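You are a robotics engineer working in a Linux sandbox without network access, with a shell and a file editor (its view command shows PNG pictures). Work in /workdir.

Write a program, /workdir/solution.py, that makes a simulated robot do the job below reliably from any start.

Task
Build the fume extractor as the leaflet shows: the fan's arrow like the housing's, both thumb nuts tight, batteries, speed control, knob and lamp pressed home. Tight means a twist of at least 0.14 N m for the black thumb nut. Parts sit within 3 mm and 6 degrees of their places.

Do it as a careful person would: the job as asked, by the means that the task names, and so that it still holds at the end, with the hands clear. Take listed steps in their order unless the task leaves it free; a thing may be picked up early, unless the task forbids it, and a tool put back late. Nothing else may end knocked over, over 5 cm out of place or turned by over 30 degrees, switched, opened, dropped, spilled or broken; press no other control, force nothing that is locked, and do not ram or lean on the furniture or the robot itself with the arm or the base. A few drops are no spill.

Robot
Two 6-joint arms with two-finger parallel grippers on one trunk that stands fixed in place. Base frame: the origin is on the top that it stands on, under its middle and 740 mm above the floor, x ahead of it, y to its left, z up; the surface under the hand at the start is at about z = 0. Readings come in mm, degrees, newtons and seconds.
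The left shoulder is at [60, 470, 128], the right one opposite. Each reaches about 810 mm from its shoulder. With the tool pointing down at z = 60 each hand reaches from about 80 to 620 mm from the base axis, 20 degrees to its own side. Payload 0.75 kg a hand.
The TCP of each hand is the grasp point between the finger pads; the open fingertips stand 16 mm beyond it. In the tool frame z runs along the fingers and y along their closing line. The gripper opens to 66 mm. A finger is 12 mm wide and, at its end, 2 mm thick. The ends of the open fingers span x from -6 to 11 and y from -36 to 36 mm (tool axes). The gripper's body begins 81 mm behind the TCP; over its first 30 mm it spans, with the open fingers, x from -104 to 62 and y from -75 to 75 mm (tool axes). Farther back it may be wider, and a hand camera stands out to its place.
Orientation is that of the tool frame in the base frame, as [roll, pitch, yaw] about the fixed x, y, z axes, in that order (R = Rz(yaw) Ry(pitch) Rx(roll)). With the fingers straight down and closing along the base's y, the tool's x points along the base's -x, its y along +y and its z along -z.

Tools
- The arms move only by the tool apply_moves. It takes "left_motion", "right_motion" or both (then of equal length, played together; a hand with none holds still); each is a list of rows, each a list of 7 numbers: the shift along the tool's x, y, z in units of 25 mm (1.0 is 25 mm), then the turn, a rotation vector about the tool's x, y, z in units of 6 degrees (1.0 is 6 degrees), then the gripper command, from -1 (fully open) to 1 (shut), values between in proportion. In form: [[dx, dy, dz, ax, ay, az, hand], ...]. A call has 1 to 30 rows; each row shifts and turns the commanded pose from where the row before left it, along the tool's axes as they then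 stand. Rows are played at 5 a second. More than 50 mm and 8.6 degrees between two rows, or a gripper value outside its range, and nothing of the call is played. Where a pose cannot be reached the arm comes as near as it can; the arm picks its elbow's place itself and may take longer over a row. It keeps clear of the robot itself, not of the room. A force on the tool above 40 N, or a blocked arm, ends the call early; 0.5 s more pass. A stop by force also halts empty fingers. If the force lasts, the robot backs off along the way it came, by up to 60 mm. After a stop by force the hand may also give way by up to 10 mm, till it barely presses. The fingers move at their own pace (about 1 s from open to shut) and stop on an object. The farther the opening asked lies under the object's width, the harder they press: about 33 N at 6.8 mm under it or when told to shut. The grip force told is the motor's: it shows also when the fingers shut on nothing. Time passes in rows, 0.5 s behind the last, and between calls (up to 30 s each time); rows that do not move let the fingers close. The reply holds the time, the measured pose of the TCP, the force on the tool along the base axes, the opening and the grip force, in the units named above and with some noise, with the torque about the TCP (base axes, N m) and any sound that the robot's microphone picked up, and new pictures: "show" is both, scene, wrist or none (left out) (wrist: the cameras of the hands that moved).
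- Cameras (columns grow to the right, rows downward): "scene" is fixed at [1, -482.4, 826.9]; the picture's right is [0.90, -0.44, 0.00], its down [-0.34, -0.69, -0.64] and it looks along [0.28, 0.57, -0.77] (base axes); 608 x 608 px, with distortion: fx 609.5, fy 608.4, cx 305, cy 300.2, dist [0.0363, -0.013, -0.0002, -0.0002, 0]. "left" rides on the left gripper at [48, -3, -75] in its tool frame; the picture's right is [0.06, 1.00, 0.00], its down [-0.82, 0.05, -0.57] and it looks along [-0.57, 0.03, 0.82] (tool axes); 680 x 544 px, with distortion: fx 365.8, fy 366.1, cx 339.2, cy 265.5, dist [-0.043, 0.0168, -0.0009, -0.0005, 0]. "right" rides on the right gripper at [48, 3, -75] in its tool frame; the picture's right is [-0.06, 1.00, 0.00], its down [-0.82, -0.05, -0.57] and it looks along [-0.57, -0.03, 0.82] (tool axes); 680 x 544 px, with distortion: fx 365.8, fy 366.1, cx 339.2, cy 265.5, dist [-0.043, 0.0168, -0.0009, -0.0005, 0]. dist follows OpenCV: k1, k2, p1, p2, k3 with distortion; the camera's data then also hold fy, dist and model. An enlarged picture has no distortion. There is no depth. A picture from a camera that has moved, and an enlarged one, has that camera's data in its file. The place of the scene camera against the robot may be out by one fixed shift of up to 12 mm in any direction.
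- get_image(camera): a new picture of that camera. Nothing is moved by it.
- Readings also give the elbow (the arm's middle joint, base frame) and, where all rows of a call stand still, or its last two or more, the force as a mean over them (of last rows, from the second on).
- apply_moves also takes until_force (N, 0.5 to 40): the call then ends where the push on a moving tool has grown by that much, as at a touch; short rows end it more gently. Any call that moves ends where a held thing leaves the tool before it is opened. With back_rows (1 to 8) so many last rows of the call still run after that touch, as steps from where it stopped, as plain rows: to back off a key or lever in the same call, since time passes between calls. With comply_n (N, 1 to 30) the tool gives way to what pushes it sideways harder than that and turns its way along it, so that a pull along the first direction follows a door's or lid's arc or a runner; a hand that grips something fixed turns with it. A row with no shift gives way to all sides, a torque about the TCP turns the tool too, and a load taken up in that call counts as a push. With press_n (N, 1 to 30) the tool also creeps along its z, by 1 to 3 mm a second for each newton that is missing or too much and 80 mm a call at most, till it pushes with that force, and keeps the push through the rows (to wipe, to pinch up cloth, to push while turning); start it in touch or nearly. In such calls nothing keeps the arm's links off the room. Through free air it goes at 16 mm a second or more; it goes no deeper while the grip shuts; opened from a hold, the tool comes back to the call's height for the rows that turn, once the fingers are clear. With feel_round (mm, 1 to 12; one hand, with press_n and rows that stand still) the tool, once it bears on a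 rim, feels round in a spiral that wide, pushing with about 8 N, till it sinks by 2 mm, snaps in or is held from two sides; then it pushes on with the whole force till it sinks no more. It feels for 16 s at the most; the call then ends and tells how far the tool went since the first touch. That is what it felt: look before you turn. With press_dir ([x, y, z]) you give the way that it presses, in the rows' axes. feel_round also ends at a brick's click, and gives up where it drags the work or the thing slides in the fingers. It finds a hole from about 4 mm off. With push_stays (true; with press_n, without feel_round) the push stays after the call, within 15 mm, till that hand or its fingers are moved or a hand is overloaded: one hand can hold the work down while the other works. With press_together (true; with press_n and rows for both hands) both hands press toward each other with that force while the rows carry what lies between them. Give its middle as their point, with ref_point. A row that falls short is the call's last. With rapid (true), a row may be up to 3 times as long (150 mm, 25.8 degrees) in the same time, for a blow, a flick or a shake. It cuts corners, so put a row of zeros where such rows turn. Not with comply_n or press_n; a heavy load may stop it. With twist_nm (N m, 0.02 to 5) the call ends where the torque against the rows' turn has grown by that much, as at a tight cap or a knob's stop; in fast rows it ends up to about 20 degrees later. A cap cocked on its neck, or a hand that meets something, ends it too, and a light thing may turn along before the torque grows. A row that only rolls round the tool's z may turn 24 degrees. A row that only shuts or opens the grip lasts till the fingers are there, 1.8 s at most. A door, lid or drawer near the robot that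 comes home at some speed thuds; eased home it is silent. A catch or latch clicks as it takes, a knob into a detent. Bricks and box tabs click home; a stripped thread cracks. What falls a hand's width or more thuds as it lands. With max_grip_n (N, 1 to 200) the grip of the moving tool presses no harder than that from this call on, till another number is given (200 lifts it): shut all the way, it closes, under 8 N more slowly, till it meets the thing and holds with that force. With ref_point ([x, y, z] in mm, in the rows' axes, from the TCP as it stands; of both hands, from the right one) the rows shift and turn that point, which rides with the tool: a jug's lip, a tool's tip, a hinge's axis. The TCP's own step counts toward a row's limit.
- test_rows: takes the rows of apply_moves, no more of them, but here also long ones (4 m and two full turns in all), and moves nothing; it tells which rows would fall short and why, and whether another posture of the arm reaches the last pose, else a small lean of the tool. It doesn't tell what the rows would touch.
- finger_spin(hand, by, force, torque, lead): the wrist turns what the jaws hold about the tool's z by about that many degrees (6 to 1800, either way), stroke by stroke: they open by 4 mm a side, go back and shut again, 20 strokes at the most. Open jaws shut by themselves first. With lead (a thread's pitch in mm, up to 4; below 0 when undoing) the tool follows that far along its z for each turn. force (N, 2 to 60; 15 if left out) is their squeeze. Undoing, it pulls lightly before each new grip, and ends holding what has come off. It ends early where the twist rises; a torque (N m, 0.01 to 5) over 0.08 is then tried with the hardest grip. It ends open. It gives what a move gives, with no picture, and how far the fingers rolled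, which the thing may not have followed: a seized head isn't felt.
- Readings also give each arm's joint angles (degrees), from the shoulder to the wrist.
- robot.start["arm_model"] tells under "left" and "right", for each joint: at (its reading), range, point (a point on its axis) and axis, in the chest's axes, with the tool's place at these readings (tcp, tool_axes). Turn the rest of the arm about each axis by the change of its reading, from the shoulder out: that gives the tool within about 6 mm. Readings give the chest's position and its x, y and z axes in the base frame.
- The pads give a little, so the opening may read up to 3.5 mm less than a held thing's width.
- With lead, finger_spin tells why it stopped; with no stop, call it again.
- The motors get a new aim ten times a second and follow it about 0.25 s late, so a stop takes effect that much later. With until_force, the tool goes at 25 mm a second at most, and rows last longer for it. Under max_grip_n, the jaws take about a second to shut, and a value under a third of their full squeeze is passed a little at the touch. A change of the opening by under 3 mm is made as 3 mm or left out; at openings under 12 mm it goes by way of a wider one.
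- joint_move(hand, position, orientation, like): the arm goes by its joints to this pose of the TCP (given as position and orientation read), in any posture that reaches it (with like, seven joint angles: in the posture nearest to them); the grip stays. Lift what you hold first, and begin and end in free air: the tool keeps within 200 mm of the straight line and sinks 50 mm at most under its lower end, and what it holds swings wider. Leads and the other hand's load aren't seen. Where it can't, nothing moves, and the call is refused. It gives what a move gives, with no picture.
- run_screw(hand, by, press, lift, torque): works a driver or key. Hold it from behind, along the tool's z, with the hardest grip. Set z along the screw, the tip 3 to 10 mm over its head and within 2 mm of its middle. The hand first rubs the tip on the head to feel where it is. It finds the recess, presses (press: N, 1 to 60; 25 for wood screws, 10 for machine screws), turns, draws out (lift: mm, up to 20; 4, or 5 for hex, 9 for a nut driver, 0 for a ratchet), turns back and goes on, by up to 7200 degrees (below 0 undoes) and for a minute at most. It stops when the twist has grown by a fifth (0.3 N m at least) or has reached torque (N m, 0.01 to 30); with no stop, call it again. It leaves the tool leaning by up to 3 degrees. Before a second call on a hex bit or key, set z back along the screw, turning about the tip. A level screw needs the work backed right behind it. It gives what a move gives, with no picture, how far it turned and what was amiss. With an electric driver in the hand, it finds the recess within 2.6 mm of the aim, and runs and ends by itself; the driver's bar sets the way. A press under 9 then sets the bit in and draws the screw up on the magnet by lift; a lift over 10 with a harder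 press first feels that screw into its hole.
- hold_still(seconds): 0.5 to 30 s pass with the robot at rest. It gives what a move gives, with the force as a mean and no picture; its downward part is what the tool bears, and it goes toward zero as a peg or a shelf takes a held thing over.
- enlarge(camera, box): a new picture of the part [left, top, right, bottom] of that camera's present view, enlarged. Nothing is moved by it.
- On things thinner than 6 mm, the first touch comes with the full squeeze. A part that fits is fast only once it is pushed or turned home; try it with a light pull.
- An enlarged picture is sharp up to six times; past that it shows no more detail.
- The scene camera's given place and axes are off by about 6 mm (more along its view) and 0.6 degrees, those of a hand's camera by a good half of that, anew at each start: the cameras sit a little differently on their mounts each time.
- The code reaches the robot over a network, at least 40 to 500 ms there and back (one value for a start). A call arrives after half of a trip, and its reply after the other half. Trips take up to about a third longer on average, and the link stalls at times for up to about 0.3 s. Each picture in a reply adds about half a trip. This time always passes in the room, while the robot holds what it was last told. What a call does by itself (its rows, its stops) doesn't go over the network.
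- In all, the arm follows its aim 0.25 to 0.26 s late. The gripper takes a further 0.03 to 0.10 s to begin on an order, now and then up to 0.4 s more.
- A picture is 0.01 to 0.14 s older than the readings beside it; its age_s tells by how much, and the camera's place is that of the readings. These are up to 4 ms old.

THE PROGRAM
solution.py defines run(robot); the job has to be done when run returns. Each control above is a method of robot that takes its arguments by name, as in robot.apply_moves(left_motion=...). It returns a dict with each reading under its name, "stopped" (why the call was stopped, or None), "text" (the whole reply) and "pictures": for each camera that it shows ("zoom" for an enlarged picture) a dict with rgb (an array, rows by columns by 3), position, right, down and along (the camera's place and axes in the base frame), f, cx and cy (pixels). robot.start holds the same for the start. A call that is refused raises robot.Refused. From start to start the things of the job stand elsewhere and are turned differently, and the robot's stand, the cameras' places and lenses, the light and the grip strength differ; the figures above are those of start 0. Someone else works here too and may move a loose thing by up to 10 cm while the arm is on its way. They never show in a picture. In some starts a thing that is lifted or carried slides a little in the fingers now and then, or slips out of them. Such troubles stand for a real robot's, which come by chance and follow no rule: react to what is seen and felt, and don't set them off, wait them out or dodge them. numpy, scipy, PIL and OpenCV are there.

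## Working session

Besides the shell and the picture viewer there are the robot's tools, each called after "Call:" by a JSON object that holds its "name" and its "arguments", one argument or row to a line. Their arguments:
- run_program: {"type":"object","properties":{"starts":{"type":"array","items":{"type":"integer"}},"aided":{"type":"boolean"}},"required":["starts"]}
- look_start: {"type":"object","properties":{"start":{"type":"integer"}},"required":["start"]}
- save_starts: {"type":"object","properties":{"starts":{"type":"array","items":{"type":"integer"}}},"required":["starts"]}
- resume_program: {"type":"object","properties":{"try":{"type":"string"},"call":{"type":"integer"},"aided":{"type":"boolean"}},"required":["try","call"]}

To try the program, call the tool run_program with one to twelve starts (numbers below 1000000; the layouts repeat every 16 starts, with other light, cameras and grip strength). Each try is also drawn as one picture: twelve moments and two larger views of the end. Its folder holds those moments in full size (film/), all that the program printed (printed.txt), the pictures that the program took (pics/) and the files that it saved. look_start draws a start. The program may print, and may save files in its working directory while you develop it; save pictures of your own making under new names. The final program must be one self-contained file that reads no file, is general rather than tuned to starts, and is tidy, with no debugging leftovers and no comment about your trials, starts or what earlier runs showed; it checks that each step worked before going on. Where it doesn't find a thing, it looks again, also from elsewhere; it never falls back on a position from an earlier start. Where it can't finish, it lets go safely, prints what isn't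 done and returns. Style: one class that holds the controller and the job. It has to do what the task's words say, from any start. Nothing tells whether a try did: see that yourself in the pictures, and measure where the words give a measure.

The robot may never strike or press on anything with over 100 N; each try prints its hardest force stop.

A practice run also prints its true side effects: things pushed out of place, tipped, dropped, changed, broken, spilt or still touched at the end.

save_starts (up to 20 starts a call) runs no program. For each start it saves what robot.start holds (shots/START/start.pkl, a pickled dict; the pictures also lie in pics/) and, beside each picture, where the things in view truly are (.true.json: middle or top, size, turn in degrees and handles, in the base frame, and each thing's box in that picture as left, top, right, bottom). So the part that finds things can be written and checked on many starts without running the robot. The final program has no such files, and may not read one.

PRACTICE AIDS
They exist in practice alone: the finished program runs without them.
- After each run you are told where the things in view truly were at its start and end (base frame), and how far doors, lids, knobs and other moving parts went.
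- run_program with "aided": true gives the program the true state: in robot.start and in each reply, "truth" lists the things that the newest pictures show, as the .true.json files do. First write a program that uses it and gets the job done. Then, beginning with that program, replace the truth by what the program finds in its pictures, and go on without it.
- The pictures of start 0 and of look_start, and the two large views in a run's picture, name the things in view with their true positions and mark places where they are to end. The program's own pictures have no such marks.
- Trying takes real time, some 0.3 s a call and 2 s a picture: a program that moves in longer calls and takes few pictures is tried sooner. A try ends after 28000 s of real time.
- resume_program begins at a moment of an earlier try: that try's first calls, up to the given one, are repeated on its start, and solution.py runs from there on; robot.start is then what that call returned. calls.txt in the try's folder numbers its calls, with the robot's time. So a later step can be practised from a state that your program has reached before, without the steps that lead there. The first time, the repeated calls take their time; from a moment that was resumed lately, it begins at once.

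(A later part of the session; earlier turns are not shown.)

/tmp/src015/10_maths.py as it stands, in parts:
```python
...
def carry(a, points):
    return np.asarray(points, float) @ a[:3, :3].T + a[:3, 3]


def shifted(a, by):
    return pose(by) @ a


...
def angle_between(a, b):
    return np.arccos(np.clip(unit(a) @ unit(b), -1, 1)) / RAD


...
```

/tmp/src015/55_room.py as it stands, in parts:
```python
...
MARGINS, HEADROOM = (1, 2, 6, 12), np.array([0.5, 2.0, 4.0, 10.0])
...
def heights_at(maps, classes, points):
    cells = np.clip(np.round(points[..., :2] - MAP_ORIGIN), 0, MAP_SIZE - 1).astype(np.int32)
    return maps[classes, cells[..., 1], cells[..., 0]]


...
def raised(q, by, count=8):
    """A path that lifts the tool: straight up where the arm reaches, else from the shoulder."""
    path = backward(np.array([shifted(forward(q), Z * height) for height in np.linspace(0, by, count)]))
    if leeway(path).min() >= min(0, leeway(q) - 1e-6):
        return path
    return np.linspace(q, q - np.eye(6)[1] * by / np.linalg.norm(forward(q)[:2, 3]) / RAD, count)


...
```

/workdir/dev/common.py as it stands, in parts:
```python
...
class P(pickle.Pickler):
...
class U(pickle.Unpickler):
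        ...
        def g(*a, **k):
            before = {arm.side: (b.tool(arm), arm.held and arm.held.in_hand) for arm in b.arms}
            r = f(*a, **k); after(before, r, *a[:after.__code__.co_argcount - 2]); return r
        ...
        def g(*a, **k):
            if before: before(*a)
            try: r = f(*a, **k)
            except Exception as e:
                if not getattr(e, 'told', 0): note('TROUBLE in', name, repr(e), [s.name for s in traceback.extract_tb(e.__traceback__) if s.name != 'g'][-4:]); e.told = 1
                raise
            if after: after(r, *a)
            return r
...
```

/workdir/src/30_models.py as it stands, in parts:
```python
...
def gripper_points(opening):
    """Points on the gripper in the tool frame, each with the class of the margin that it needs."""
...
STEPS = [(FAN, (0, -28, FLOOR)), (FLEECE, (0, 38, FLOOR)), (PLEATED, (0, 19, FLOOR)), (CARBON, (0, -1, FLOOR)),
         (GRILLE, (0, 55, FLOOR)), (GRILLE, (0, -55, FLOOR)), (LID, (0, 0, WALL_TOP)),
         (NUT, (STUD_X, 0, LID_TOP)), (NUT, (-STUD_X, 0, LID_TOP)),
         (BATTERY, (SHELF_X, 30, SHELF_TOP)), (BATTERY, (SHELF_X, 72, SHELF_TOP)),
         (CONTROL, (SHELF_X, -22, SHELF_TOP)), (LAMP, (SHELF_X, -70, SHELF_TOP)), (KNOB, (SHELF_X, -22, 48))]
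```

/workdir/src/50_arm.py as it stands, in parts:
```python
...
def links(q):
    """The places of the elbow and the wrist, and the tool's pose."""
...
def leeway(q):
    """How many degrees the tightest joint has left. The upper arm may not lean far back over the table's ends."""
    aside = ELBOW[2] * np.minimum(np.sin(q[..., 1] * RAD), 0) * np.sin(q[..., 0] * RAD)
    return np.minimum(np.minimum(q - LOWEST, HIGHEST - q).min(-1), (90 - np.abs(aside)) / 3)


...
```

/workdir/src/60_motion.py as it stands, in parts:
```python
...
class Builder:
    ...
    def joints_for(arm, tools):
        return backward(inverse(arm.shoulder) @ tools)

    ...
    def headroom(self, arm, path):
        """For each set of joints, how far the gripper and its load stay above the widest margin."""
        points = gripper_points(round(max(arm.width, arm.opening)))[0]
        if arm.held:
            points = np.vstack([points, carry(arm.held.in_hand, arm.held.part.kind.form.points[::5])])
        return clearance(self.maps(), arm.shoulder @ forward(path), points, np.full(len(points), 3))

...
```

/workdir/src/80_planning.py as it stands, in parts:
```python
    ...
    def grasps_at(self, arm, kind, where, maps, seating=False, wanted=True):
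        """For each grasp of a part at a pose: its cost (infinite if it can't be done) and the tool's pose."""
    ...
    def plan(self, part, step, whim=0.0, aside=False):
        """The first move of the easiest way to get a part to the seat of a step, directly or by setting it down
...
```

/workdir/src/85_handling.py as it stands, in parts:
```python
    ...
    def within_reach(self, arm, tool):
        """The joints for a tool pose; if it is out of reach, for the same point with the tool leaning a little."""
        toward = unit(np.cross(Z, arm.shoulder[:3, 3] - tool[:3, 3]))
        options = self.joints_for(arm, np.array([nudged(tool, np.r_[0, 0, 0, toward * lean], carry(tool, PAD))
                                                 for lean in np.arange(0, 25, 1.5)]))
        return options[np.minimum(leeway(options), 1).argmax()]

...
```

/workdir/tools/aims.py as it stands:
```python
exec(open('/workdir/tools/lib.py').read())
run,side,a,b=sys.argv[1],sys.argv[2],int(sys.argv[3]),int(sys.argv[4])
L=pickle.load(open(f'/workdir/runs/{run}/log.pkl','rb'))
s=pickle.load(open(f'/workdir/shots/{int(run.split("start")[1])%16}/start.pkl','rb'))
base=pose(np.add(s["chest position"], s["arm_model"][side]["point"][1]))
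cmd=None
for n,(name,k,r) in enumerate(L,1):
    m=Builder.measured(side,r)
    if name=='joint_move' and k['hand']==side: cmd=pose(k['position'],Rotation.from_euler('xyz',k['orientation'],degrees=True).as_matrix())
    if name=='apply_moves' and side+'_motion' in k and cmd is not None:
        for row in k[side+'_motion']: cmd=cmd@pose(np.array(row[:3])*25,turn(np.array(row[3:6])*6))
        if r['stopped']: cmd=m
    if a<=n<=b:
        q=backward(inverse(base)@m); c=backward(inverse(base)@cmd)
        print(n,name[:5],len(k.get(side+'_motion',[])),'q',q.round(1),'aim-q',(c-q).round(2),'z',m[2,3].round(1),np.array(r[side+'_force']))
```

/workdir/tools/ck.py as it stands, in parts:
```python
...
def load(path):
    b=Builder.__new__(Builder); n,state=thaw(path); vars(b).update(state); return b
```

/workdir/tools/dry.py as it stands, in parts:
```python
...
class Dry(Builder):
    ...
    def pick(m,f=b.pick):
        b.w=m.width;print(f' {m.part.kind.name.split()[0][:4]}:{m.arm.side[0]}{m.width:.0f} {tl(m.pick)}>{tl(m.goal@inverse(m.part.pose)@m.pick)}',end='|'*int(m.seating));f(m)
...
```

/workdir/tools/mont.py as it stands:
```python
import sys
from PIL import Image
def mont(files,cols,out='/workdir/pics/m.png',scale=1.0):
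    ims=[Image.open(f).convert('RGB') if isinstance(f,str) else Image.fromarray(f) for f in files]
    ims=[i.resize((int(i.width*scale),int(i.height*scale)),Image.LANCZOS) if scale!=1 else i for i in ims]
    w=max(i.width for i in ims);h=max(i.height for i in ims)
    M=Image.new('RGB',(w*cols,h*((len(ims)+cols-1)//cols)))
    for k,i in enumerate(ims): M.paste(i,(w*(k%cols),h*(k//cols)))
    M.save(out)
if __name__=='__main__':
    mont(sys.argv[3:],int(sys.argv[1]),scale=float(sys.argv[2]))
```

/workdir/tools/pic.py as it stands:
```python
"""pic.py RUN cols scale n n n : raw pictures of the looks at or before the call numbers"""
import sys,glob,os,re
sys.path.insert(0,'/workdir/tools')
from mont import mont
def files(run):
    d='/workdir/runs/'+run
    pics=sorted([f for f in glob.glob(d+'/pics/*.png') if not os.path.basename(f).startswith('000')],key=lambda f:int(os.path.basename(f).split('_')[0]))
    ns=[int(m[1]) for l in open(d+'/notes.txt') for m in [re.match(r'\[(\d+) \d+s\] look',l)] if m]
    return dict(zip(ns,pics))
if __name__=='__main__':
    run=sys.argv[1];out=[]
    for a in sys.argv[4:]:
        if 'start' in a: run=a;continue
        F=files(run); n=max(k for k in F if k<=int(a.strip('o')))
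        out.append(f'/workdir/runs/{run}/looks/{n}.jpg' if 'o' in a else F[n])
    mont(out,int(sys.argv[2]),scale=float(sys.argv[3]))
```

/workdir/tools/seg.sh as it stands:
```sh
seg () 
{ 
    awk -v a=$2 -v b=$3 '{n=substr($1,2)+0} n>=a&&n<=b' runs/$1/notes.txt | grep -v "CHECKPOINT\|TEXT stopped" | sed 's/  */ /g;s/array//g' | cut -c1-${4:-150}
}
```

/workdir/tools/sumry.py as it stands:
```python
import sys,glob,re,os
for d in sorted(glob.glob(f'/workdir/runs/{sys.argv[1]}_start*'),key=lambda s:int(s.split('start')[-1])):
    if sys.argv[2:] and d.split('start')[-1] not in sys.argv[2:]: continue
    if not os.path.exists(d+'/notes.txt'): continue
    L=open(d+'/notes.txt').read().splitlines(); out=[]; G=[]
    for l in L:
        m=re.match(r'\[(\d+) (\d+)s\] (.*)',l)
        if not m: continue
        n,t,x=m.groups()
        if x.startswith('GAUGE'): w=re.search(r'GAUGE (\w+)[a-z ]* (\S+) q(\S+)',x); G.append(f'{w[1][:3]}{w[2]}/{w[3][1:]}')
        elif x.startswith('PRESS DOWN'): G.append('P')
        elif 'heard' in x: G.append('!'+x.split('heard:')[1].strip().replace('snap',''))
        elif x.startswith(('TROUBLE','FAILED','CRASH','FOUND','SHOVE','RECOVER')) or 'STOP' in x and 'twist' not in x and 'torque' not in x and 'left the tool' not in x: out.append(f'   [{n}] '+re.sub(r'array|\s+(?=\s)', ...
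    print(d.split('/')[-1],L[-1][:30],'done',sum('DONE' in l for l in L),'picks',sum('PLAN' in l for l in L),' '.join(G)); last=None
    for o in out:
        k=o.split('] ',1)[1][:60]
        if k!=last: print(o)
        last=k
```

View /workdir/runs/018_start27/film.png

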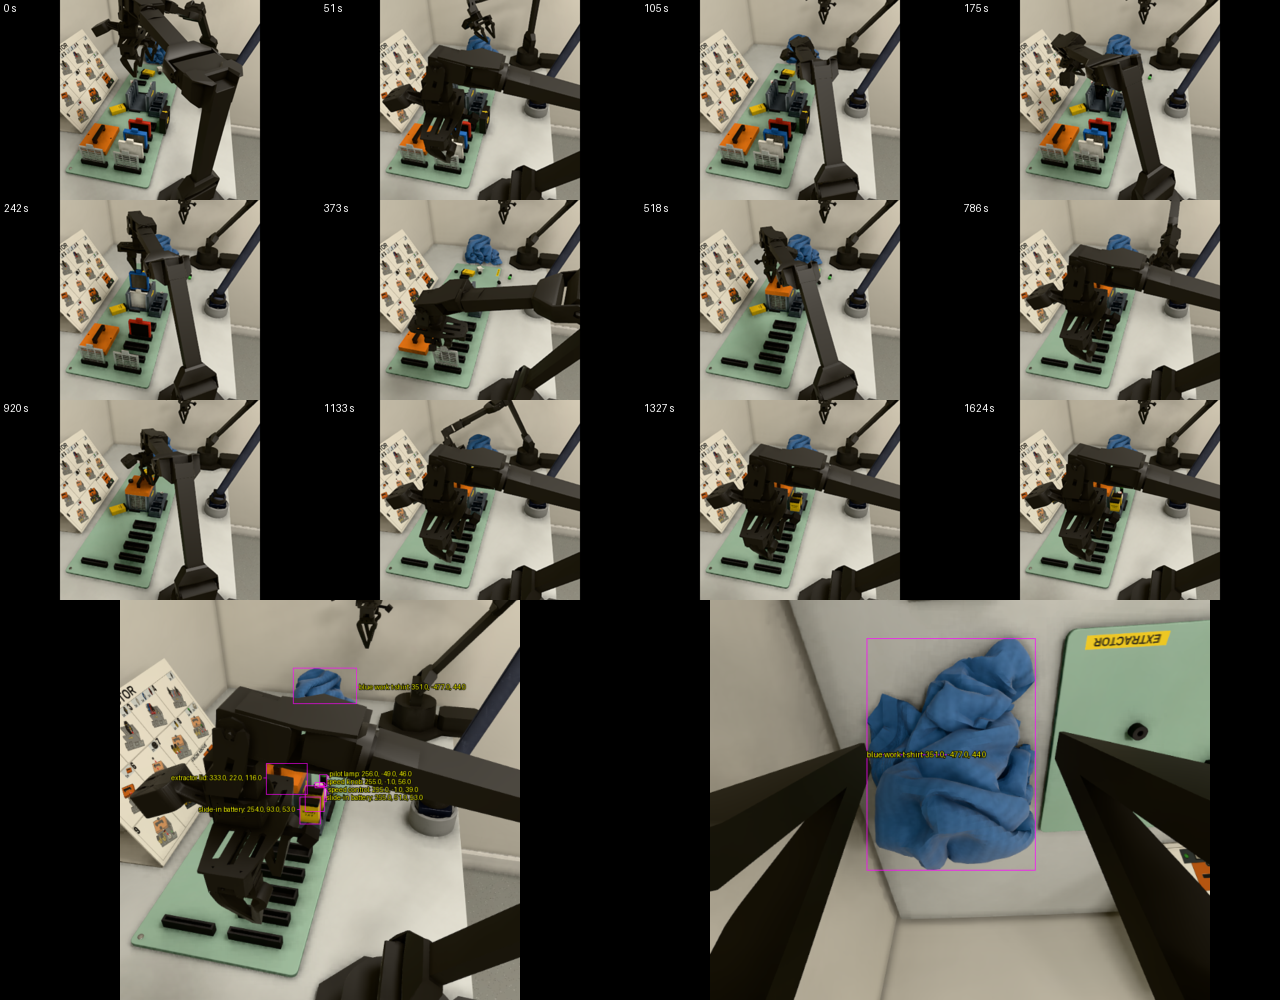

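```bash
cd /workdir && python3 tools/sumry.py 018 16 19 21 23 24 | cut -c1-700; . tools/seg.sh; grep "have\|PLAN" runs/018_start23/notes.txt | sed 's/  */ /g;s/array//g' | cut -c1-130
```

```text
018_start16 [929 2455s] cpu 275 MB 528 done 14 picks 20 fan-0.1/.43 fle0.1/.69 ple-1.4/.83 car0.7/.84 gri-1.2/.88 gri-0.7/.80 lid0.6/.77 thu4.7/.80 thu0.3/.79 thu4.8/.82 thu0.1/.86 ! bat-0.7/.64 ! bat-0.7/.82 spe1.4/.86 P ! spe1.1/.84 ! lam1.0/.63 kno1.6/.76 P ! kno0.6/.80
   [195] RECOVER grille None
   [312] FOUND grille (([ 59.9, 354.9, 59. ]), ([0., 0., 1.]))
   [685] TROUBLE in pick Lost('the speed control is not where it was') ['pick', 'sight_part']
   [685] RECOVER speed control (([-180.8, -171.3, 13. ]), ([-0.35, -0.94, 0. ]))
   [694] FOUND speed control (([-169.9, -96.6, 13. ]), ([-0.18, -0.98, -0. ]))
   [831] TROUBLE in advance Trouble('the lamp does not go into its seat') ['advance', 'carry_out', 'insert', 'enter']
018_start19 [822 1764s] cpu 125 MB 519 done 14 picks 17 fan-0.2/.41 fle-0.8/.81 ple-1.6/.86 car0.2/.90 gri1.7/.84 gri-1.4/.83 lid0.5/.76 thu3.9/.83 thu0.4/.86 thu5.0/.77 thu1.7/.57 thu0.3/.86 thu0.0/.81 ! bat-1.3/.75 ! bat0.3/.76 spe1.1/.90 P ! spe0.3/.88 lam2.3/.76 P ! lam0.6/.62 kno1.1/.78 P kno1.8/.83 P ! kno0.6/.86
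   [498] TROUBLE in advance Trouble('the thumb nut is not tight') ['advance', 'tighten']
018_start21 [916 2154s] cpu 227 MB 549 done 14 picks 17 fan-0.5/.46 fle-0.5/.76 ple-1.3/.79 car-0.1/.84 gri-1.1/.85 gri-0.9/.74 lid0.5/.74 thu4.9/.83 thu0.7/.62 thu4.8/.74 thu0.2/.79 bat3.2/.82 P ! bat-0.8/.85 bat5.5/.76 P ! bat1.4/.66 spe2.2/.81 P ! spe1.4/.83 lam1.9/.73 P ! lam0.8/.76 kno2.2/.91 P ! kno1.3/.80
   [625] TROUBLE in gauge Lost('the speed control is not in its seat') ['gauge']
   [625] RECOVER speed control (([-85.2, -20.2, 36.2]), ([-0., 0., 1.]))
   [718] FOUND speed control (([-83.6, -22.3, 42. ]), ([-0.43, 0.01, 0.91]))
018_start23 [649 1626s] cpu 156 MB 515 done 10 picks 13 fan-0.2/.51 fle-1.1/.91 ple-1.1/.87 car0.1/.88 gri-1.2/.92 gri-0.8/.83 lid0.4/.78 thu4.5/.83 thu0.6/.83 thu5.4/.83 thu-0.2/.83 bat3.4/.79 P ! bat-1.3/.78
   [57] TROUBLE in pick Trouble('the fingers do not get to the battery') ['pick']
   [584] SHOVE (([ 85.4, -44.1, 17.4]), ([ 0.3 , 0.95, -0. ]))
   [584] TROUBLE in shove Lost("the battery lies where it can't be grasped") ['shove']
   [584] RECOVER battery (([ 85.4, -44.1, 17.4]), ([ 0.3 , 0.95, -0. ]))
   [593] FOUND battery (([ 86.6, -43.7, 18. ]), ([ 0.3 , 0.95, -0. ]))
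   [593] SHOVE (([ 86.6, -43.7, 18. ]), ([ 0.3 , 0.95, -0. ]))
   [593] TROUBLE in shove Lost("the battery lies where it can't be grasped") ['shove']
   [593] RECOVER battery (([ 86.6, -43.7, 18. ]), ([ 0.3 , 0.95, -0. ]))
   [601] FOUND battery (([ 85.7, -43.7, 18. ]), ([ 0.3 , 0.95, -0. ]))
   [601] SHOVE (([ 85.7, -43.7, 18. ]), ([ 0.3 , 0.95, -0. ]))
   [601] TROUBLE in shove Lost("the battery lies where it can't be grasped") ['shove']
   [604] RECOVER battery (([ 85.7, -43.7, 18. ]), ([ 0.3 , 0.95, -0. ]))
   [612] FOUND battery (([ 85.9, -43.3, 18. ]), ([ 0.3 , 0.95, -0. ]))
   [612] SHOVE (([ 85.9, -43.3, 18. ]), ([ 0.3 , 0.95, -0. ]))
   [612] TROUBLE in shove Lost("the battery lies where it can't be grasped") ['shove']
   [612] RECOVER battery (([ 85.9, -43.3, 18. ]), ([ 0.3 , 0.95, -0. ]))
   [620] FOUND battery (([ 85.6, -43.4, 18. ]), ([0.3 , 0.95, 0. ]))
   [620] SHOVE (([ 85.6, -43.4, 18. ]), ([0.3 , 0.95, 0. ]))
   [620] TROUBLE in shove Lost("the battery lies where it can't be grasped") ['shove']
   [620] RECOVER battery (([ 85.6, -43.4, 18. ]), ([0.3 , 0.95, 0. ]))
   [628] FOUND battery (([ 85.5, -43.3, 18. ]), ([ 0.3 , 0.95, -0. ]))
   [628] SHOVE (([ 85.5, -43.3, 18. ]), ([ 0.3 , 0.95, -0. ]))
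   [628] TROUBLE in shove Lost("the battery lies where it can't be grasped") ['shove']
   [631] RECOVER battery (([ 85.5, -43.3, 18. ]), ([ 0.3 , 0.95, -0. ]))
   [639] FOUND battery (([ 85.4, -43.5, 18. ]), ([0.3 , 0.95, 0. ]))
   [639] SHOVE (([ 85.4, -43.5, 18. ]), ([0.3 , 0.95, 0. ]))
   [639] TROUBLE in shove Lost("the battery lies where it can't be grasped") ['shove']
   [639] RECOVER battery (([ 85.4, -43.5, 18. ]), ([0.3 , 0.95, 0. ]))
   [647] FOUND battery (([ 85.7, -43.4, 18. ]), ([ 0.3 , 0.95, -0. ]))
   [647] SHOVE (([ 85.7, -43.4, 18. ]), ([ 0.3 , 0.95, -0. ]))
   [647] TROUBLE in shove Lost("the battery lies where it can't be grasped") ['shove']
018_start24 [455 1235s] cpu 102 MB 479 done 9 picks 17 fan0.4/.44 fle-1.3/.93 ple-1.6/.85 car-1.4/.93 gri-1.6/.91 gri-1.0/.87 lid0.1/.79 thu4.7/.86 thu1.0/.92 thu5.7/.87 thu0.1/.76
   [451] TROUBLE in pick Trouble('there is no free way for the arm') ['pick', 'travel', 'route']
   [452]  STOP apply_moves stopped in row 27 (right hand): the arm was blocked; the commanded pose is now the measured one
   [452] TROUBLE in pick Trouble('the arm was stopped on its way') ['pick', 'travel']
   [453] TROUBLE in pick Trouble('there is no free way for the arm') ['pick', 'travel', 'route']
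[46 130s] have fan (([-185.7, 176.1, 12.6]), ([ 0.09, -1. , 0. ]))
[46 130s] have fleece filter (([-54.8, 310. , 58.8]), ([-0.01, 0. , 1. ]))
[46 130s] have pleated filter (([-55. , 261.9, 58.7]), ([-0., 0., 1.]))
[46 130s] have carbon filter (([-55. , 210.1, 58.5]), ([-0.01, -0. , 1. ]))
[46 130s] have grille (([-55.2, 355.3, 58.8]), ([ 0. , -0.01, 1. ]))
[46 130s] have grille (([ 59.9, 355.1, 58.7]), ([-0., -0., 1.]))
[46 130s] have lid (([ 69.9, 234.9, 30. ]), ([ 0., -0., 1.]))
[46 130s] have thumb nut (([-107.1, -307.1, 14.1]), ([-0., -0., 1.]))
[46 130s] have thumb nut (([-207.7, -183. , 6.1]), ([-0., -0., 1.]))
[46 130s] have battery (([ 1.7, -335.1, 18. ]), ([ 0.22, -0.97, 0. ]))
[46 130s] have battery (([ 86.1, -43.2, 18. ]), ([ 0.3 , 0.95, -0. ]))
[46 130s] have speed control (([ -51. , -191.1, 21. ]), ([ 1. , -0.02, -0. ]))
[46 130s] have lamp (([-119.5, -252.2, 16.2]), ([ 0.93, -0.37, 0.07]))
[46 130s] have knob (([ 73.7, -123. , 16. ]), ([-0., 0., 1.]))
[46 130s] PLAN battery left w 38 tilt 53 -> 37 [ 80. 115. 8.] cost 102
[74 198s] PLAN fan left w 25 tilt 7 -> 7 seat cost 10
[99 250s] PLAN fleece filter left w 22 tilt 0 -> 0 seat cost 9
[125 298s] PLAN pleated filter left w 22 tilt 0 -> 0 seat cost 9
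[152 347s] PLAN carbon filter left w 22 tilt 8 -> 7 seat cost 9
[175 390s] PLAN grille left w 22 tilt 0 -> 0 seat cost 8
[203 440s] PLAN grille left w 22 tilt 15 -> 15 seat cost 10
[230 488s] PLAN lid left w 14 tilt 0 -> 0 seat cost 8
[258 538s] PLAN thumb nut right w 21.4 tilt 11 -> 11 seat cost 13
[387 899s] PLAN thumb nut right w 21.4 tilt 0 -> 0 seat cost 11
[510 1272s] PLAN battery right w 38 tilt 0 -> 0 [-220. -225. 10.] cost 122
[529 1314s] PLAN battery right w 38 tilt 38 -> 53 [-220. -115. -0.] cost 73
[548 1352s] PLAN battery left w 20 tilt 8 -> 7 seat cost 8
```

```bash
cd /workdir && . tools/seg.sh; seg 018_start24 395 460 200
```

```text
[396 1019s] settle from [ 1.38 1.02 0.42 0.08 -0.04 -0.24] to [-0.25 -0.26 -0.19 0.02 -0.11 -0.24]
[397 1021s] opening 0 20.3 moved [ 0.1 0.09 -0.81 -0.14 0. 0.01]
[398 1032s] stroke to 108.0 False got 106.2 off [ 0.17 0.18 -1.78] T [0.24, 0.13, 0.13] F [ 6.9 -16.3 4.9] w 20.3 26.0
[399 1033s] opening 38.0 38.2 moved [-0.53 1.79 -0.04 0.47 0.18 -0.1 ]
[400 1046s] stroke to -108.0 False got -108.6 off [ 1.21 2.05 -0.73] T [-0.04, -0.11, -0.12] F [ 0.8 -2.7 -2.3] w 38.2 0.0
[402 1048s] settle from [ 1.21 2.05 -0.73 0.3 0.18 -0.04] to [-0.05 -0.15 1.07 0.04 -0.11 0.05]
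[403 1050s] opening 0 20.3 moved [-0.89 -0.59 1.41 -0.07 0.07 -0.01]
[404 1060s] stroke to 108.0 False got 106.1 off [1.2 0.11 1.71] T [0.0, 0.14, 0.17] F [ 6.2 -13.2 5.5] w 20.3 26.0
[405 1062s] opening 38.0 38.2 moved [-0.9 0.5 -1.18 0.18 0.04 -0.49]
[406 1073s] stroke to -108.0 False got -108.9 off [1.12 0.5 0.1 ] T [0.11, 0.11, -0.15] F [ 7.6 -15.2 2.2] w 38.2 0.1
[408 1075s] settle from [ 1.12 0.5 0.1 0.03 -0.11 0.16] to [-0.96 0.34 0.22 0.1 -0.04 -0. ]
[409 1077s] opening 0 20.3 moved [ 0.51 -0.4 0.16 -0.29 -0.14 -0.09]
[410 1084s] stroke to 108.0 False got 106.4 off [ 0.6 0.2 -0.85] T [0.13, -0.12, 0.1] F [ 6.8 -13.7 4.7] w 20.3 24.7
[411 1085s] opening 38.0 38.2 moved [-1.21 1.08 -3.14 0.15 0.33 -0.08]
[412 1096s] stroke to -108.0 False got -108.6 off [ 1.74 1.1 -0.25] T [-0.09, -0.11, -0.14] F [ 3.9 -8.2 -1. ] w 38.2 0.0
[414 1098s] settle from [ 1.74 1.1 -0.25 0.08 0.1 -0.04] to [-0.16 -0.26 -0.48 0.1 -0.04 -0.04]
[415 1100s] opening 0 20.3 moved [-0.69 -0.3 -1.12 -0.28 -0. 0.02]
[416 1114s] stroke to 108.0 False got 106.3 off [ 1.4 0.28 -2.26] T [-0.06, -0.02, 0.18] F [ 3. -7.5 0. ] w 20.3 24.7
[417 1115s] opening 38.0 38.2 moved [-1.8 1.1 -1.25 0.38 0.16 -0.19]
[418 1125s] stroke to -108.0 False got -108.5 off [ 1.57 0.05 -0.17] T [0.13, 0.03, -0.11] F [ 5.6 -12.1 1.1] w 38.2 0.1
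[421 1129s] settle from [ 1.57 0.05 -0.17 -0.13 0.03 -0.14] to [ 0.73 0.19 0.72 -0.05 -0.04 -0.04]
[422 1130s] opening 0 20.3 moved [-0.39 0.41 -1.13 0. -0.14 0.01]
[423 1132s] STOP apply_moves stopped in row 3 (left hand): the torque grew by the amount asked; the commanded pose is now the measured one
[423 1132s] stroke to 108.0 True got -92.5 off [ 0.61 0.34 -0.85] T [-0.13, 0.03, -0.3] F [ 1.3 -2.1 2.1] w 20.3 26.4
[425 1135s] opening 38.0 38.2 moved [-0.12 0.89 0.43 0.18 0.09 0.2 ]
[426 1137s] stroke to -108.0 False got -108.7 off [-0.24 0.7 -1.34] T [0.06, 0.08, -0.12] F [ 8.7 -15.2 1.6] w 38.2 0.0
[426 1137s] settle from [-0.24 0.7 -1.34 0.02 0.17 -0.13] to [-0.24 0.7 -1.34 0.02 0.17 -0.13]
[428 1139s] opening 0 21.1 moved [ 0.6 -0.01 -0.23 -0.22 -0.07 0.01]
[429 1147s] stroke to -78.0 False got -79.4 off [ 1.96 0.55 -1.63] T [-0.11, 0.12, 0.35] F [-3.9 7.8 2.1] w 20.7 26.3
[430 1148s] opening 38.0 37.8 moved [-0. 0.2 -2.27 0.26 0.09 -0.69]
[431 1151s] stroke to -108.0 False got -108.9 off [0.15 0.82 0.5 ] T [0.04, 0.07, -0.16] F [ 7.1 -14.5 1.9] w 37.8 0.0
[431 1151s] settle from [ 0.15 0.82 0.5 0.03 -0.12 0.06] to [ 0.15 0.82 0.5 0.03 -0.12 0.06]
[433 1154s] opening 0 20.7 moved [ 0.41 -0.29 0.07 -0.14 -0.14 0. ]
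[434 1156s] STOP apply_moves stopped in row 4 (left hand): the torque grew by the amount asked; the commanded pose is now the measured one
[434 1156s] stroke to 108.0 True got -88.3 off [-0.57 -0.13 -0.08] T [-0.16, 0.07, -0.29] F [ 1. -0.1 0.8] w 20.3 32.8
[436 1159s] opening 38.0 38.2 moved [-0.11 0.89 0.12 0.19 0.08 0.3 ]
[437 1161s] stroke to -108.0 False got -109.0 off [-1.08 1.06 0.14] T [0.09, 0.12, -0.13] F [ 5.4 -8.7 0.8] w 38.2 0.0
[441 1166s] settle from [-1.08 1.06 0.14 0.18 0.03 0.06] to [ 0.02 0.99 -0.69 -0.05 -0.04 -0.13]
[442 1167s] opening 0 20.7 moved [ 0.21 -0.49 0.07 -0.14 -0.14 0. ]
[443 1173s] STOP apply_moves stopped in row 12 (left hand): the torque grew by the amount asked; the commanded pose is now the measured one
[443 1173s] stroke to -78.0 True got -87.6 off [-0.26 0.08 -1.41] T [-0.03, 0.11, -0.26] F [ 0.9 -0.1 0. ] w 20.3 32.9
[445 1175s] opening 38.0 38.2 moved [-0.61 1. 0.24 0.29 0.12 0.2 ]
[448 1181s] look l 0.89 [ 0.33 -0.46 0.81 0.11 0.31 -0.1 ] H [-0.13 -0.24 0.67]
[450 1186s] look l 0.83 [ 1.06 -0.1 0.56 0.1 0.15 -0.09] H [-0.29 -0.21 0.57]
[450 1186s] GAUGE thumb nut 0.1 q0.76 [ 0.29 -0.16 0.13 0.13 -0.2 -0.01]
[450 1186s] PLAN battery right w 38 tilt 45 -> 45 [-220. 135. -0.] cost 83
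[451 1194s] TROUBLE in pick Trouble('there is no free way for the arm') ['pick', 'travel', 'route']
[451 1194s] BACK OFF
[451 1194s] PLAN battery right w 38 tilt 45 -> 45 [-220. 135. -0.] cost 87
[451 1194s] TROUBLE in pick Trouble('there is no free way for the arm') ['pick', 'travel', 'route']
[451 1194s] BACK OFF
[451 1194s] PLAN battery right w 38 tilt 45 -> 45 [-220. 135. -0.] cost 93
[451 1194s] TROUBLE in pick Trouble('there is no free way for the arm') ['pick', 'travel', 'route']
[451 1194s] BACK OFF
[451 1194s] PLAN battery right w 38 tilt 45 -> 45 [-220. -125. -0.] cost 90
[451 1194s] TROUBLE in pick Trouble('there is no free way for the arm') ['pick', 'travel', 'route']
[451 1194s] BACK OFF
[451 1194s] PLAN battery right w 38 tilt 45 -> 45 [-220. -125. -0.] cost 86
[451 1194s] TROUBLE in pick Trouble('there is no free way for the arm') ['pick', 'travel', 'route']
[451 1194s] BACK OFF
[451 1194s] PLAN battery right w 38 tilt 45 -> 45 [-220. 135. -0.] cost 90
[451 1194s] TROUBLE in pick Trouble('there is no free way for the arm') ['pick', 'travel', 'route']
[451 1194s] BACK OFF
[451 1194s] PLAN battery right w 38 tilt 30 -> 60 [-220. -125. -0.] cost 114
[452 1223s] STOP apply_moves stopped in row 27 (right hand): the arm was blocked; the commanded pose is now the measured one
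[452 1223s] TEXT the right upper arm leant on something, up to 23 N / stopped in row 27 (right hand): the arm was blocked; the commanded pose is now the measured one
[452 1223s] TROUBLE in pick Trouble('the arm was stopped on its way') ['pick', 'travel']
[452 1223s] BACK OFF
[452 1223s] PLAN battery right w 38 tilt 53 -> 38 [-220. -125. -0.] cost 94
[453 1228s] TROUBLE in pick Trouble('there is no free way for the arm') ['pick', 'travel', 'route']
[453 1228s] BACK OFF
[455 1235s] END
[455 1235s] cpu 102 MB 479
```

```bash
cd /workdir && cat tools/ck.py; ls runs/018_start24/ck*; python3 - <<'E'
import pickle
L=pickle.load(open('/workdir/runs/018_start24/log.pkl','rb'))
for n in range(449,456):
    name,k,r=L[n-1]; print(n,name,[x for x in k if 'motion' in x],r['right_position'],r['right_joint angles'],r['right_elbow'],r['left_joint angles'],r['right_force'])
E
python3 tools/aims.py 018_start24 right 450 455
```

```text
exec(open('/workdir/tools/lib.py').read())
exec(open('/workdir/dev/common.py').read())
def load(path):
    b=Builder.__new__(Builder); n,state=thaw(path); vars(b).update(state); return b
runs/018_start24/ck121.pkl
runs/018_start24/ck149.pkl
runs/018_start24/ck173.pkl
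runs/018_start24/ck201.pkl
runs/018_start24/ck230.pkl
runs/018_start24/ck327.pkl
runs/018_start24/ck34.pkl
runs/018_start24/ck450.pkl
runs/018_start24/ck68.pkl
runs/018_start24/ck92.pkl
449 apply_moves ['left_motion'] [220.1, -485.2, 251.8] [0.0, -38.4, 0.0, 118.6, -4.4, 98.6, 0.5] [-80.1, -470.1, 400.1] [42.2, 17.6, 0.0, 69.1, 31.7, 89.6, 22.6] [0.2, 0.4, -0.3]
450 apply_moves ['left_motion'] [220.0, -485.2, 251.8] [0.0, -38.4, 0.0, 118.6, -4.4, 98.6, 0.5] [-80.1, -470.1, 400.1] [42.2, 17.6, 0.0, 69.2, 31.7, 89.6, 22.6] [0.1, 1.1, 0.7]
451 apply_moves ['left_motion'] [220.1, -485.2, 251.8] [0.0, -38.4, 0.0, 118.6, -4.4, 98.6, 0.5] [-80.1, -470.1, 400.1] [0.8, -37.7, 0.0, 118.2, -1.7, 97.4, 0.4] [0.0, -0.7, -0.4]
452 apply_moves ['right_motion'] [292.5, -386.3, 182.3] [40.3, -41.6, 0.0, 142.0, -32.4, 54.0, -72.4] [-58.1, -570.2, 392.0] [0.4, -37.9, 0.0, 118.7, -1.8, 97.4, 0.1] [0.2, 1.7, -2.5]
453 joint_move [] [292.6, -386.7, 182.8] [40.1, -41.7, 0.0, 141.9, -32.2, 54.0, -72.6] [-58.9, -570.0, 391.9] [0.5, -37.9, 0.0, 118.7, -1.8, 97.4, 0.1] [-2.6, 0.0, 0.2]
454 apply_moves ['left_motion'] [292.6, -386.7, 182.8] [40.1, -41.7, 0.0, 141.9, -32.2, 54.0, -72.6] [-58.9, -570.0, 391.9] [1.0, -37.5, 0.0, 118.1, -1.9, 97.6, 0.5] [-2.5, 0.4, -0.7]
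455 apply_moves ['right_motion'] [221.2, -485.7, 254.0] [0.2, -38.0, 0.0, 118.0, -4.7, 99.0, 0.3] [-78.0, -470.1, 400.9] [1.0, -37.5, 0.0, 117.9, -1.9, 97.6, 0.6] [-3.8, 1.1, -6.1]
450 apply 0 q [  0.  -38.4 118.6  -4.4  98.6   0.6] aim-q [-0.15 -0.27 -0.69 -0.15  0.18  0.09] z 251.8 [0.1 1.1 0.7]
451 apply 0 q [  0.  -38.4 118.6  -4.4  98.6   0.6] aim-q [-0.15 -0.29 -0.68 -0.15  0.19  0.09] z 251.8 [ 0.  -0.7 -0.4]
452 apply 30 q [ 40.3 -41.6 142.  -32.3  54.  -72.3] aim-q [0. 0. 0. 0. 0. 0.] z 182.3 [ 0.2  1.7 -2.5]
453 joint 0 q [ 40.2 -41.6 141.9 -32.2  54.  -72.5] aim-q [ 0.05 -0.14 -0.43 -0.4  -0.06  0.28] z 182.8 [-2.6  0.   0.2]
454 apply 0 q [ 40.1 -41.7 141.9 -32.1  54.  -72.7] aim-q [ 0.16 -0.12 -0.41 -0.56 -0.    0.42] z 182.8 [-2.5  0.4 -0.7]
455 apply 20 q [  0.2 -38.  118.   -4.7  99.    0.4] aim-q [-0.48 -0.11 -1.    0.18  0.08  0.12] z 254.0 [-3.8  1.1 -6.1]
```

View /workdir/runs/018_start24/film.png

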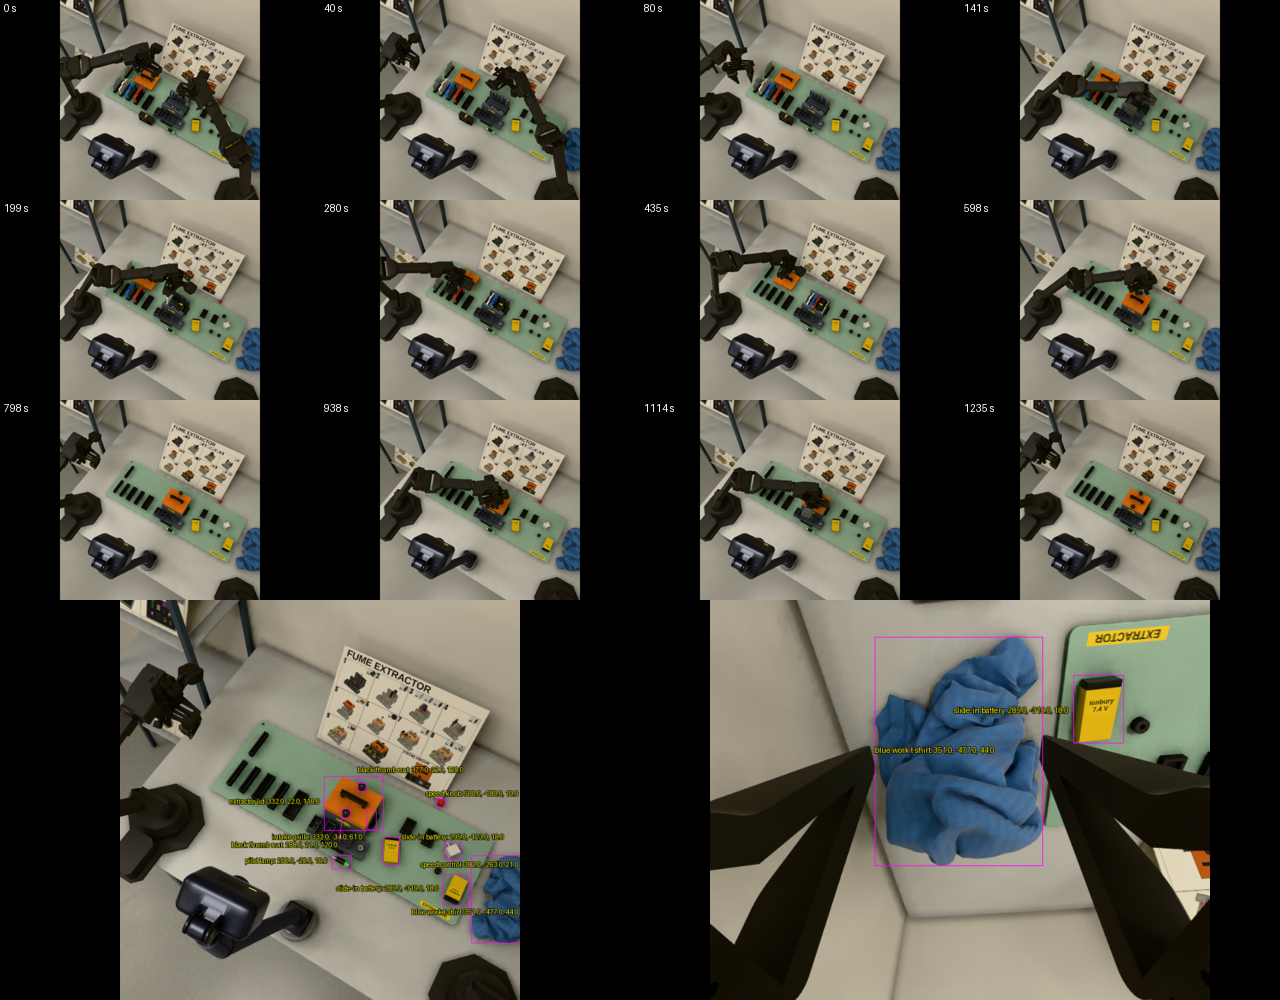

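```bash
cd /workdir && cat tools/dry.py; cat > /tmp/t.py <<'E'
exec(open('/workdir/tools/ck.py').read())
b=load('/workdir/runs/018_start24/ck450.pkl')
arm=b.arms[1]
for p in b.parts[9:11]:
    m=b.plan(p,9); print(carry(p.pose,p.kind.middle),m.cost,m.arm.side,m.pick[:3,2],m.pick[:3,3],b.joints_for(m.arm,m.pick),leeway(b.joints_for(m.arm,m.pick)))
    for by in (0,15,30,50,75,105,140):
        q=b.within_reach(m.arm,shifted(m.pick,Z*45)); r=raised(q,by); print(by,r[-1],leeway(r[-1]).round(1),b.headroom(m.arm,r[-1:]))
E
python3 /tmp/t.py
```

```text
exec(open('/workdir/tools/plantest.py').read().split("if __name__"+"=='__main__':")[0])
class Dry(Builder):
    def regain_aim(s,arm): pass
    def joints(s,arm): return arm.q
    def follow(s,arm,path,still=1,learn=True,press=None,**o):
        jump=np.abs(np.diff(np.vstack([arm.q,path]),axis=0)).max()
        if jump>20: print(' JUMP',round(jump),end='')
        if leeway(path).min()<-3: print(' LEE',leeway(path).min().round(),sys._getframe(1).f_code.co_name,end='')
        arm.q=path[-1];arm.width=arm.held.width if arm.held else arm.opening;s.rows+=len(path)+still+2.5;return dict(stopped=None)
    def set_opening(s,arm,o,**k): arm.opening=o;arm.width=o if o else s.w
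    def look(s,arm): pass
    def sight_part(s,arm,part,r): return part.pose
    def sight_load(s,arm): return 1
    def examine(s,part,count=2): return True
def dry(s):
    b=builder(s);b.__class__=Dry;b.rows=0;b.heard=[]
    b.furniture+=[box(-560, 400, y + 118 * np.sign(y), 720 * np.sign(y), 0, 900, "white") for y in (arm.shoulder[1, 3] for arm in b.arms)]
    for arm in b.arms: arm.aim=None;arm.q=PARK.copy();arm.held=None;arm.width=arm.opening=66.
    return b
tl=lambda t:round(angle_between(t[:3,2],-Z))
if __name__=='__main__':
  for s in map(int,sys.argv[1:]):
    b=dry(s);print('==',s,end=' ');t0=time.time()
    b.robot=Record(Refused=KeyError);b.survey=b.inventory=lambda *a:0;b.gauge=lambda *a:0;b.snapped=lambda:True;b.confirm=b.read_arrow=lambda *a:0
    def pick(m,f=b.pick):
        b.w=m.width;print(f' {m.part.kind.name.split()[0][:4]}:{m.arm.side[0]}{m.width:.0f} {tl(m.pick)}>{tl(m.goal@inverse(m.part.pose)@m.pick)}',end='|'*int(m.seating));f(m)
    def tighten(p,seat,f=b.tighten):
        b.w=21;f(p,seat)
    def stroke(arm,axis,end,*r,f=b.stroke,**k): f(arm,axis,end,*r,**k);return end>-100
    def shove(p,f=b.shove): print(' SHOVE',end='');f(p)
    def home(p,seat,h):
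        if p.kind in PUSH_FITS: b.press_down(p,30)
    b.pick=pick;b.tighten=tighten;b.stroke=stroke;b.shove=shove;b.press=lambda *a:0;b.press_home=home
    b.build()
    print(round(time.time()-t0),'s',round(b.rows/5),'sim')
[ -38.26 -145.22   17.99] 121.19992916181704 right [-0. -0. -1.] [ -46.49 -148.84   28.99] [ 58.78  20.11 102.38   0.42  57.61  33.3 ] 30.0
0 [58.74 16.07 98.91  0.39 65.12 33.32] 30.0 [29.75]
15 [58.74 14.93 97.48  0.38 67.68 33.34] 30.0 [44.75]
30 [58.74 13.92 95.91  0.37 70.28 33.35] 30.0 [59.75]
50 [58.74 12.75 93.58  0.37 73.77 33.38] 30.0 [79.75]
75 [58.74 11.59 90.3   0.36 78.21 33.41] 30.0 [104.75]
105 [58.74 10.67 85.77  0.35 83.66 33.44] 30.0 [134.75]
140 [58.74 10.29 79.6   0.35 90.21 33.48] 30.0 [160.49]
[ -47.91 -341.55   18.  ] 83.09455897391021 right [ 0.71  0.02 -0.71] [ -71.5  -342.36   22.94] [ 70.77  -6.51 160.06 -83.6   40.7  -38.86] 4.936954217402132
0 [ 76.02 -16.97 162.69 -83.76  48.3  -36.4 ] 1.7 [-66.81]
15 [ 76.02 -20.43 162.69 -83.76  48.3  -36.4 ] -3.9 [-60.27]
30 [ 76.02 -23.88 162.69 -83.76  48.3  -36.4 ] -9.3 [-53.77]
50 [ 76.02 -28.49 162.69 -83.76  48.3  -36.4 ] -16.3 [-45.21]
75 [ 76.02 -34.25 162.69 -83.76  48.3  -36.4 ] -24.6 [-34.76]
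105 [ 76.02 -41.16 162.69 -83.76  48.3  -36.4 ] -33.9 [-22.73]
140 [ 76.02 -49.22 162.69 -83.76  48.3  -36.4 ] -43.5 [-9.6]
```

```bash
cd /workdir && . tools/seg.sh; seg 018_start23 46 74 200; ls runs/018_start23/ck*
```

```text
[46 130s] look l 0.90 [-0.29 0.72 -0.4 0.21 0.19 -0.06] H [-0.26 0.04 -0.04]
[46 130s] EXAMINE thumb nut True (([-207.7, -183. , 6.1]), ([-0., -0., 1.]))
[46 130s] have fan (([-185.7, 176.1, 12.6]), ([ 0.09, -1. , 0. ]))
[46 130s] have fleece filter (([-54.8, 310. , 58.8]), ([-0.01, 0. , 1. ]))
[46 130s] have pleated filter (([-55. , 261.9, 58.7]), ([-0., 0., 1.]))
[46 130s] have carbon filter (([-55. , 210.1, 58.5]), ([-0.01, -0. , 1. ]))
[46 130s] have grille (([-55.2, 355.3, 58.8]), ([ 0. , -0.01, 1. ]))
[46 130s] have grille (([ 59.9, 355.1, 58.7]), ([-0., -0., 1.]))
[46 130s] have lid (([ 69.9, 234.9, 30. ]), ([ 0., -0., 1.]))
[46 130s] have thumb nut (([-107.1, -307.1, 14.1]), ([-0., -0., 1.]))
[46 130s] have thumb nut (([-207.7, -183. , 6.1]), ([-0., -0., 1.]))
[46 130s] have battery (([ 1.7, -335.1, 18. ]), ([ 0.22, -0.97, 0. ]))
[46 130s] have battery (([ 86.1, -43.2, 18. ]), ([ 0.3 , 0.95, -0. ]))
[46 130s] have speed control (([ -51. , -191.1, 21. ]), ([ 1. , -0.02, -0. ]))
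[46 130s] have lamp (([-119.5, -252.2, 16.2]), ([ 0.93, -0.37, 0.07]))
[46 130s] have knob (([ 73.7, -123. , 16. ]), ([-0., 0., 1.]))
[46 130s] PLAN battery left w 38 tilt 53 -> 37 [ 80. 115. 8.] cost 102
[50 147s] look l 0.80 [ 0.91 0.22 -0.24 -0.05 0.01 0.15] H [-0.26 0.05 -0.03]
[50 147s] part battery [ 85.54 -43.82 17.24] axis [ 0.3 0.95 -0. ]
[52 151s] look l 0.75 [-0.48 0.02 -0.13 0.08 0.1 -0.02] H [-0.26 0.04 -0.03]
[52 151s] part battery [ 85.42 -44.1 17.39] axis [ 0.3 0.95 -0. ]
[52 151s] settle from [-0.18 0.71 -1.41 0.07 0.24 -0.06] to [-0.18 0.71 -1.41 0.07 0.24 -0.06]
[57 158s] settle from [-0.58 -0.76 9.39 -0.54 0.38 -0. ] to [ 0.33 -0.9 9.94 -0.91 0.8 0.52]
[57 158s] TROUBLE in pick Trouble('the fingers do not get to the battery') ['pick']
[57 158s] BACK OFF
[59 160s] opening 57.9 57.7 moved [ 0.89 0.57 -0.09 -0.02 -0.06 0.18]
[60 163s] STAND UP (([-185.7, 176.1, 12.6]), ([ 0.09, -1. , 0. ]))
[63 172s] look l 0.00 [ 0.1 0.1 -0.2 0. 0. -0. ] H [-0.26 0.04 -0.03]
[64 174s] settle from [ 0.01 0.48 -1.18 -0.1 -0.07 0.04] to [ 0.01 0.48 -1.18 -0.1 -0.07 0.04]
[66 182s] followed 23 [-8.65 -0.87 2.23 0.26 1.12 -0.75] [-8. 10.5 19.8]
[70 189s] look l 0.80 [-0.07 -0.21 -0.11 0.13 0.07 -0.1 ] H [-0.19 0.17 0.06]
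[72 193s] look l 0.78 [ 0.14 -0.09 0.27 0.09 -0.04 0.07] H [-0.19 0.17 0.06]
[72 193s] EXAMINE fan True (([-129.7, 175. , 46.7]), ([-0., -1., -0.]))
[74 198s] look l 0.72 [ 0.09 -0.23 0.43 -0. 0.07 0.01] H [-0.19 0.17 0.06]
[74 198s] PLAN fan left w 25 tilt 7 -> 7 seat cost 10
runs/018_start23/ck125.pkl
runs/018_start23/ck152.pkl
runs/018_start23/ck175.pkl
runs/018_start23/ck203.pkl
runs/018_start23/ck230.pkl
runs/018_start23/ck258.pkl
runs/018_start23/ck387.pkl
runs/018_start23/ck46.pkl
runs/018_start23/ck510.pkl
runs/018_start23/ck529.pkl
runs/018_start23/ck548.pkl
runs/018_start23/ck584.pkl
runs/018_start23/ck593.pkl
runs/018_start23/ck601.pkl
runs/018_start23/ck612.pkl
runs/018_start23/ck620.pkl
runs/018_start23/ck628.pkl
runs/018_start23/ck639.pkl
runs/018_start23/ck647.pkl
runs/018_start23/ck72.pkl
runs/018_start23/ck99.pkl
```

```bash
cd /workdir && python3 tools/aims.py 018_start23 left 50 59; cat > /tmp/t.py <<'E'
exec(open('/workdir/tools/ck.py').read())
b=load('/workdir/runs/018_start23/ck46.pkl'); b2=load('/workdir/runs/018_start23/ck72.pkl')
for bb in (b,b2):
    p=bb.parts[10]; print(carry(p.pose,p.kind.middle))
    for name,maps in (('now',bb.maps(p)),('later',bb.maps(p,STEPS[:10]))):
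        for arm in bb.arms:
            c,t=bb.grasps_at(arm,p.kind,p.pose,maps); o=np.argsort(c)[:4]
            print(name,arm.side,np.isfinite(c).sum(),[(round(c[i]),round(angle_between(t[i][:3,2],-Z)),p.kind.widths[i]) for i in o if np.isfinite(c[i])])
    m=bb.plan(p,10,6,aside=True); print(m and m.cost)
m=b.plan(b.parts[10],10,0,aside=True); print(m.pick,b.joints_for(m.arm,m.pick))
maps=b.maps(b.parts[10]); pts,cl=gripper_points(45); P=carry(m.pick,pts); g=P[:,2]-heights_at(maps,cl,P)-HEADROOM[cl]
for i in np.argsort(g)[:8]: print(pts[i],P[i],g[i].round(1))
e,w,t=links(b.joints_for(m.arm,m.pick)); print(carry(m.arm.shoulder,e),carry(m.arm.shoulder,w))
E
python3 /tmp/t.py; python3 tools/pic.py 018_start23 2 1 50 52
```

```text
50 apply 1 q [-35.6  40.9  73.  -62.3  60.4  97.6] aim-q [ 0.05 -0.38 -0.38 -0.24  0.13  0.11] z 80.2 [ 0.8 -1.2  3.4]
51 apply 6 q [-35.7  43.1  74.1 -63.9  58.9 100.6] aim-q [-0.24 -0.48 -0.4  -0.19  0.1   0.15] z 55.5 [ 1.1 -0.9  3.7]
52 apply 1 q [-35.7  43.1  74.  -63.8  58.9 100.5] aim-q [-0.23 -0.53 -0.31 -0.35  0.02  0.28] z 55.2 [ 1.7 -1.   2.8]
53 apply 5 q [-35.7  43.6  74.2 -64.9  58.7 101.6] aim-q [-0.29  0.36 -0.22 -0.09 -0.6   0.89] z 51.4 [-0.8  4.5 10.9]
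54 apply 1 q [-35.7  43.7  74.2 -65.   58.7 101.6] aim-q [-0.34  0.47 -0.15  0.29 -0.77  0.98] z 51.4 [-6.   7.6 13.6]
55 apply 1 q [-35.7  43.7  74.1 -64.9  58.7 101.6] aim-q [-0.37  0.57 -0.03  0.53 -0.9   1.14] z 51.5 [-1.5  5.5 14.8]
56 joint 0 q [-35.7  43.7  74.1 -65.1  58.8 101.7] aim-q [-0.03 -1.27 -0.49 -0.2  -0.01 -0.12] z 51.7 [ 0.5  0.4 -0.1]
57 apply 1 q [-35.6  43.6  74.4 -65.5  58.6 101.6] aim-q [-0.5   0.32  0.04  0.8  -0.87  1.06] z 51.8 [ 1.9  1.8 13.1]
58 apply 3 q [-35.6  43.6  74.4 -65.5  58.6 101.6] aim-q [-0.04 -1.19 -0.46 -0.24 -0.06  0.06] z 51.9 [-0.8  0.4  0.4]
59 apply 1 q [-35.5  43.6  74.4 -65.5  58.4 101.6] aim-q [-0.13 -1.16 -0.53 -0.18  0.07  0.01] z 51.8 [-0.3  0.5  0.8]
[ 86.14 -43.22  18.  ]
now left 2 [(33, 53, np.int64(38)), (33, 53, np.int64(38))]
now right 0 []
later left 0 []
later right 0 []
108.97331249544187
[ 85.42 -44.1   17.39]
now left 0 []
now right 0 []
later left 0 []
later right 0 []
None
[[  0.18   0.95  -0.24  95.83]
 [  0.58  -0.3   -0.76 -12.41]
 [ -0.79   0.    -0.61  34.87]
 [  0.     0.     0.     1.  ]] [-35.41  44.48  74.2  -61.5   58.67 103.92]
[-20. -76. -80.] [38.7  59.32 99.43] 1.4
[ 10.  -24.   15.5] [ 71.07 -11.14  17.5 ] 9.0
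[ 10.  -22.   15.5] [ 72.98 -11.74  17.5 ] 9.0
[10.  22.  15.5] [114.95 -24.93  17.5 ] 9.0
[10.  24.  15.5] [116.86 -25.53  17.5 ] 9.0
[ 10.79 -25.88  11.  ] [70.49 -6.71 19.61] 11.1
[ 10.79 -22.39  11.  ] [73.82 -7.76 19.61] 11.1
[10.79 22.39 11.  ] [116.54 -21.19  19.61] 11.1
[-68.1  295.6  300.26] [143.33 138.74 156.42]
```

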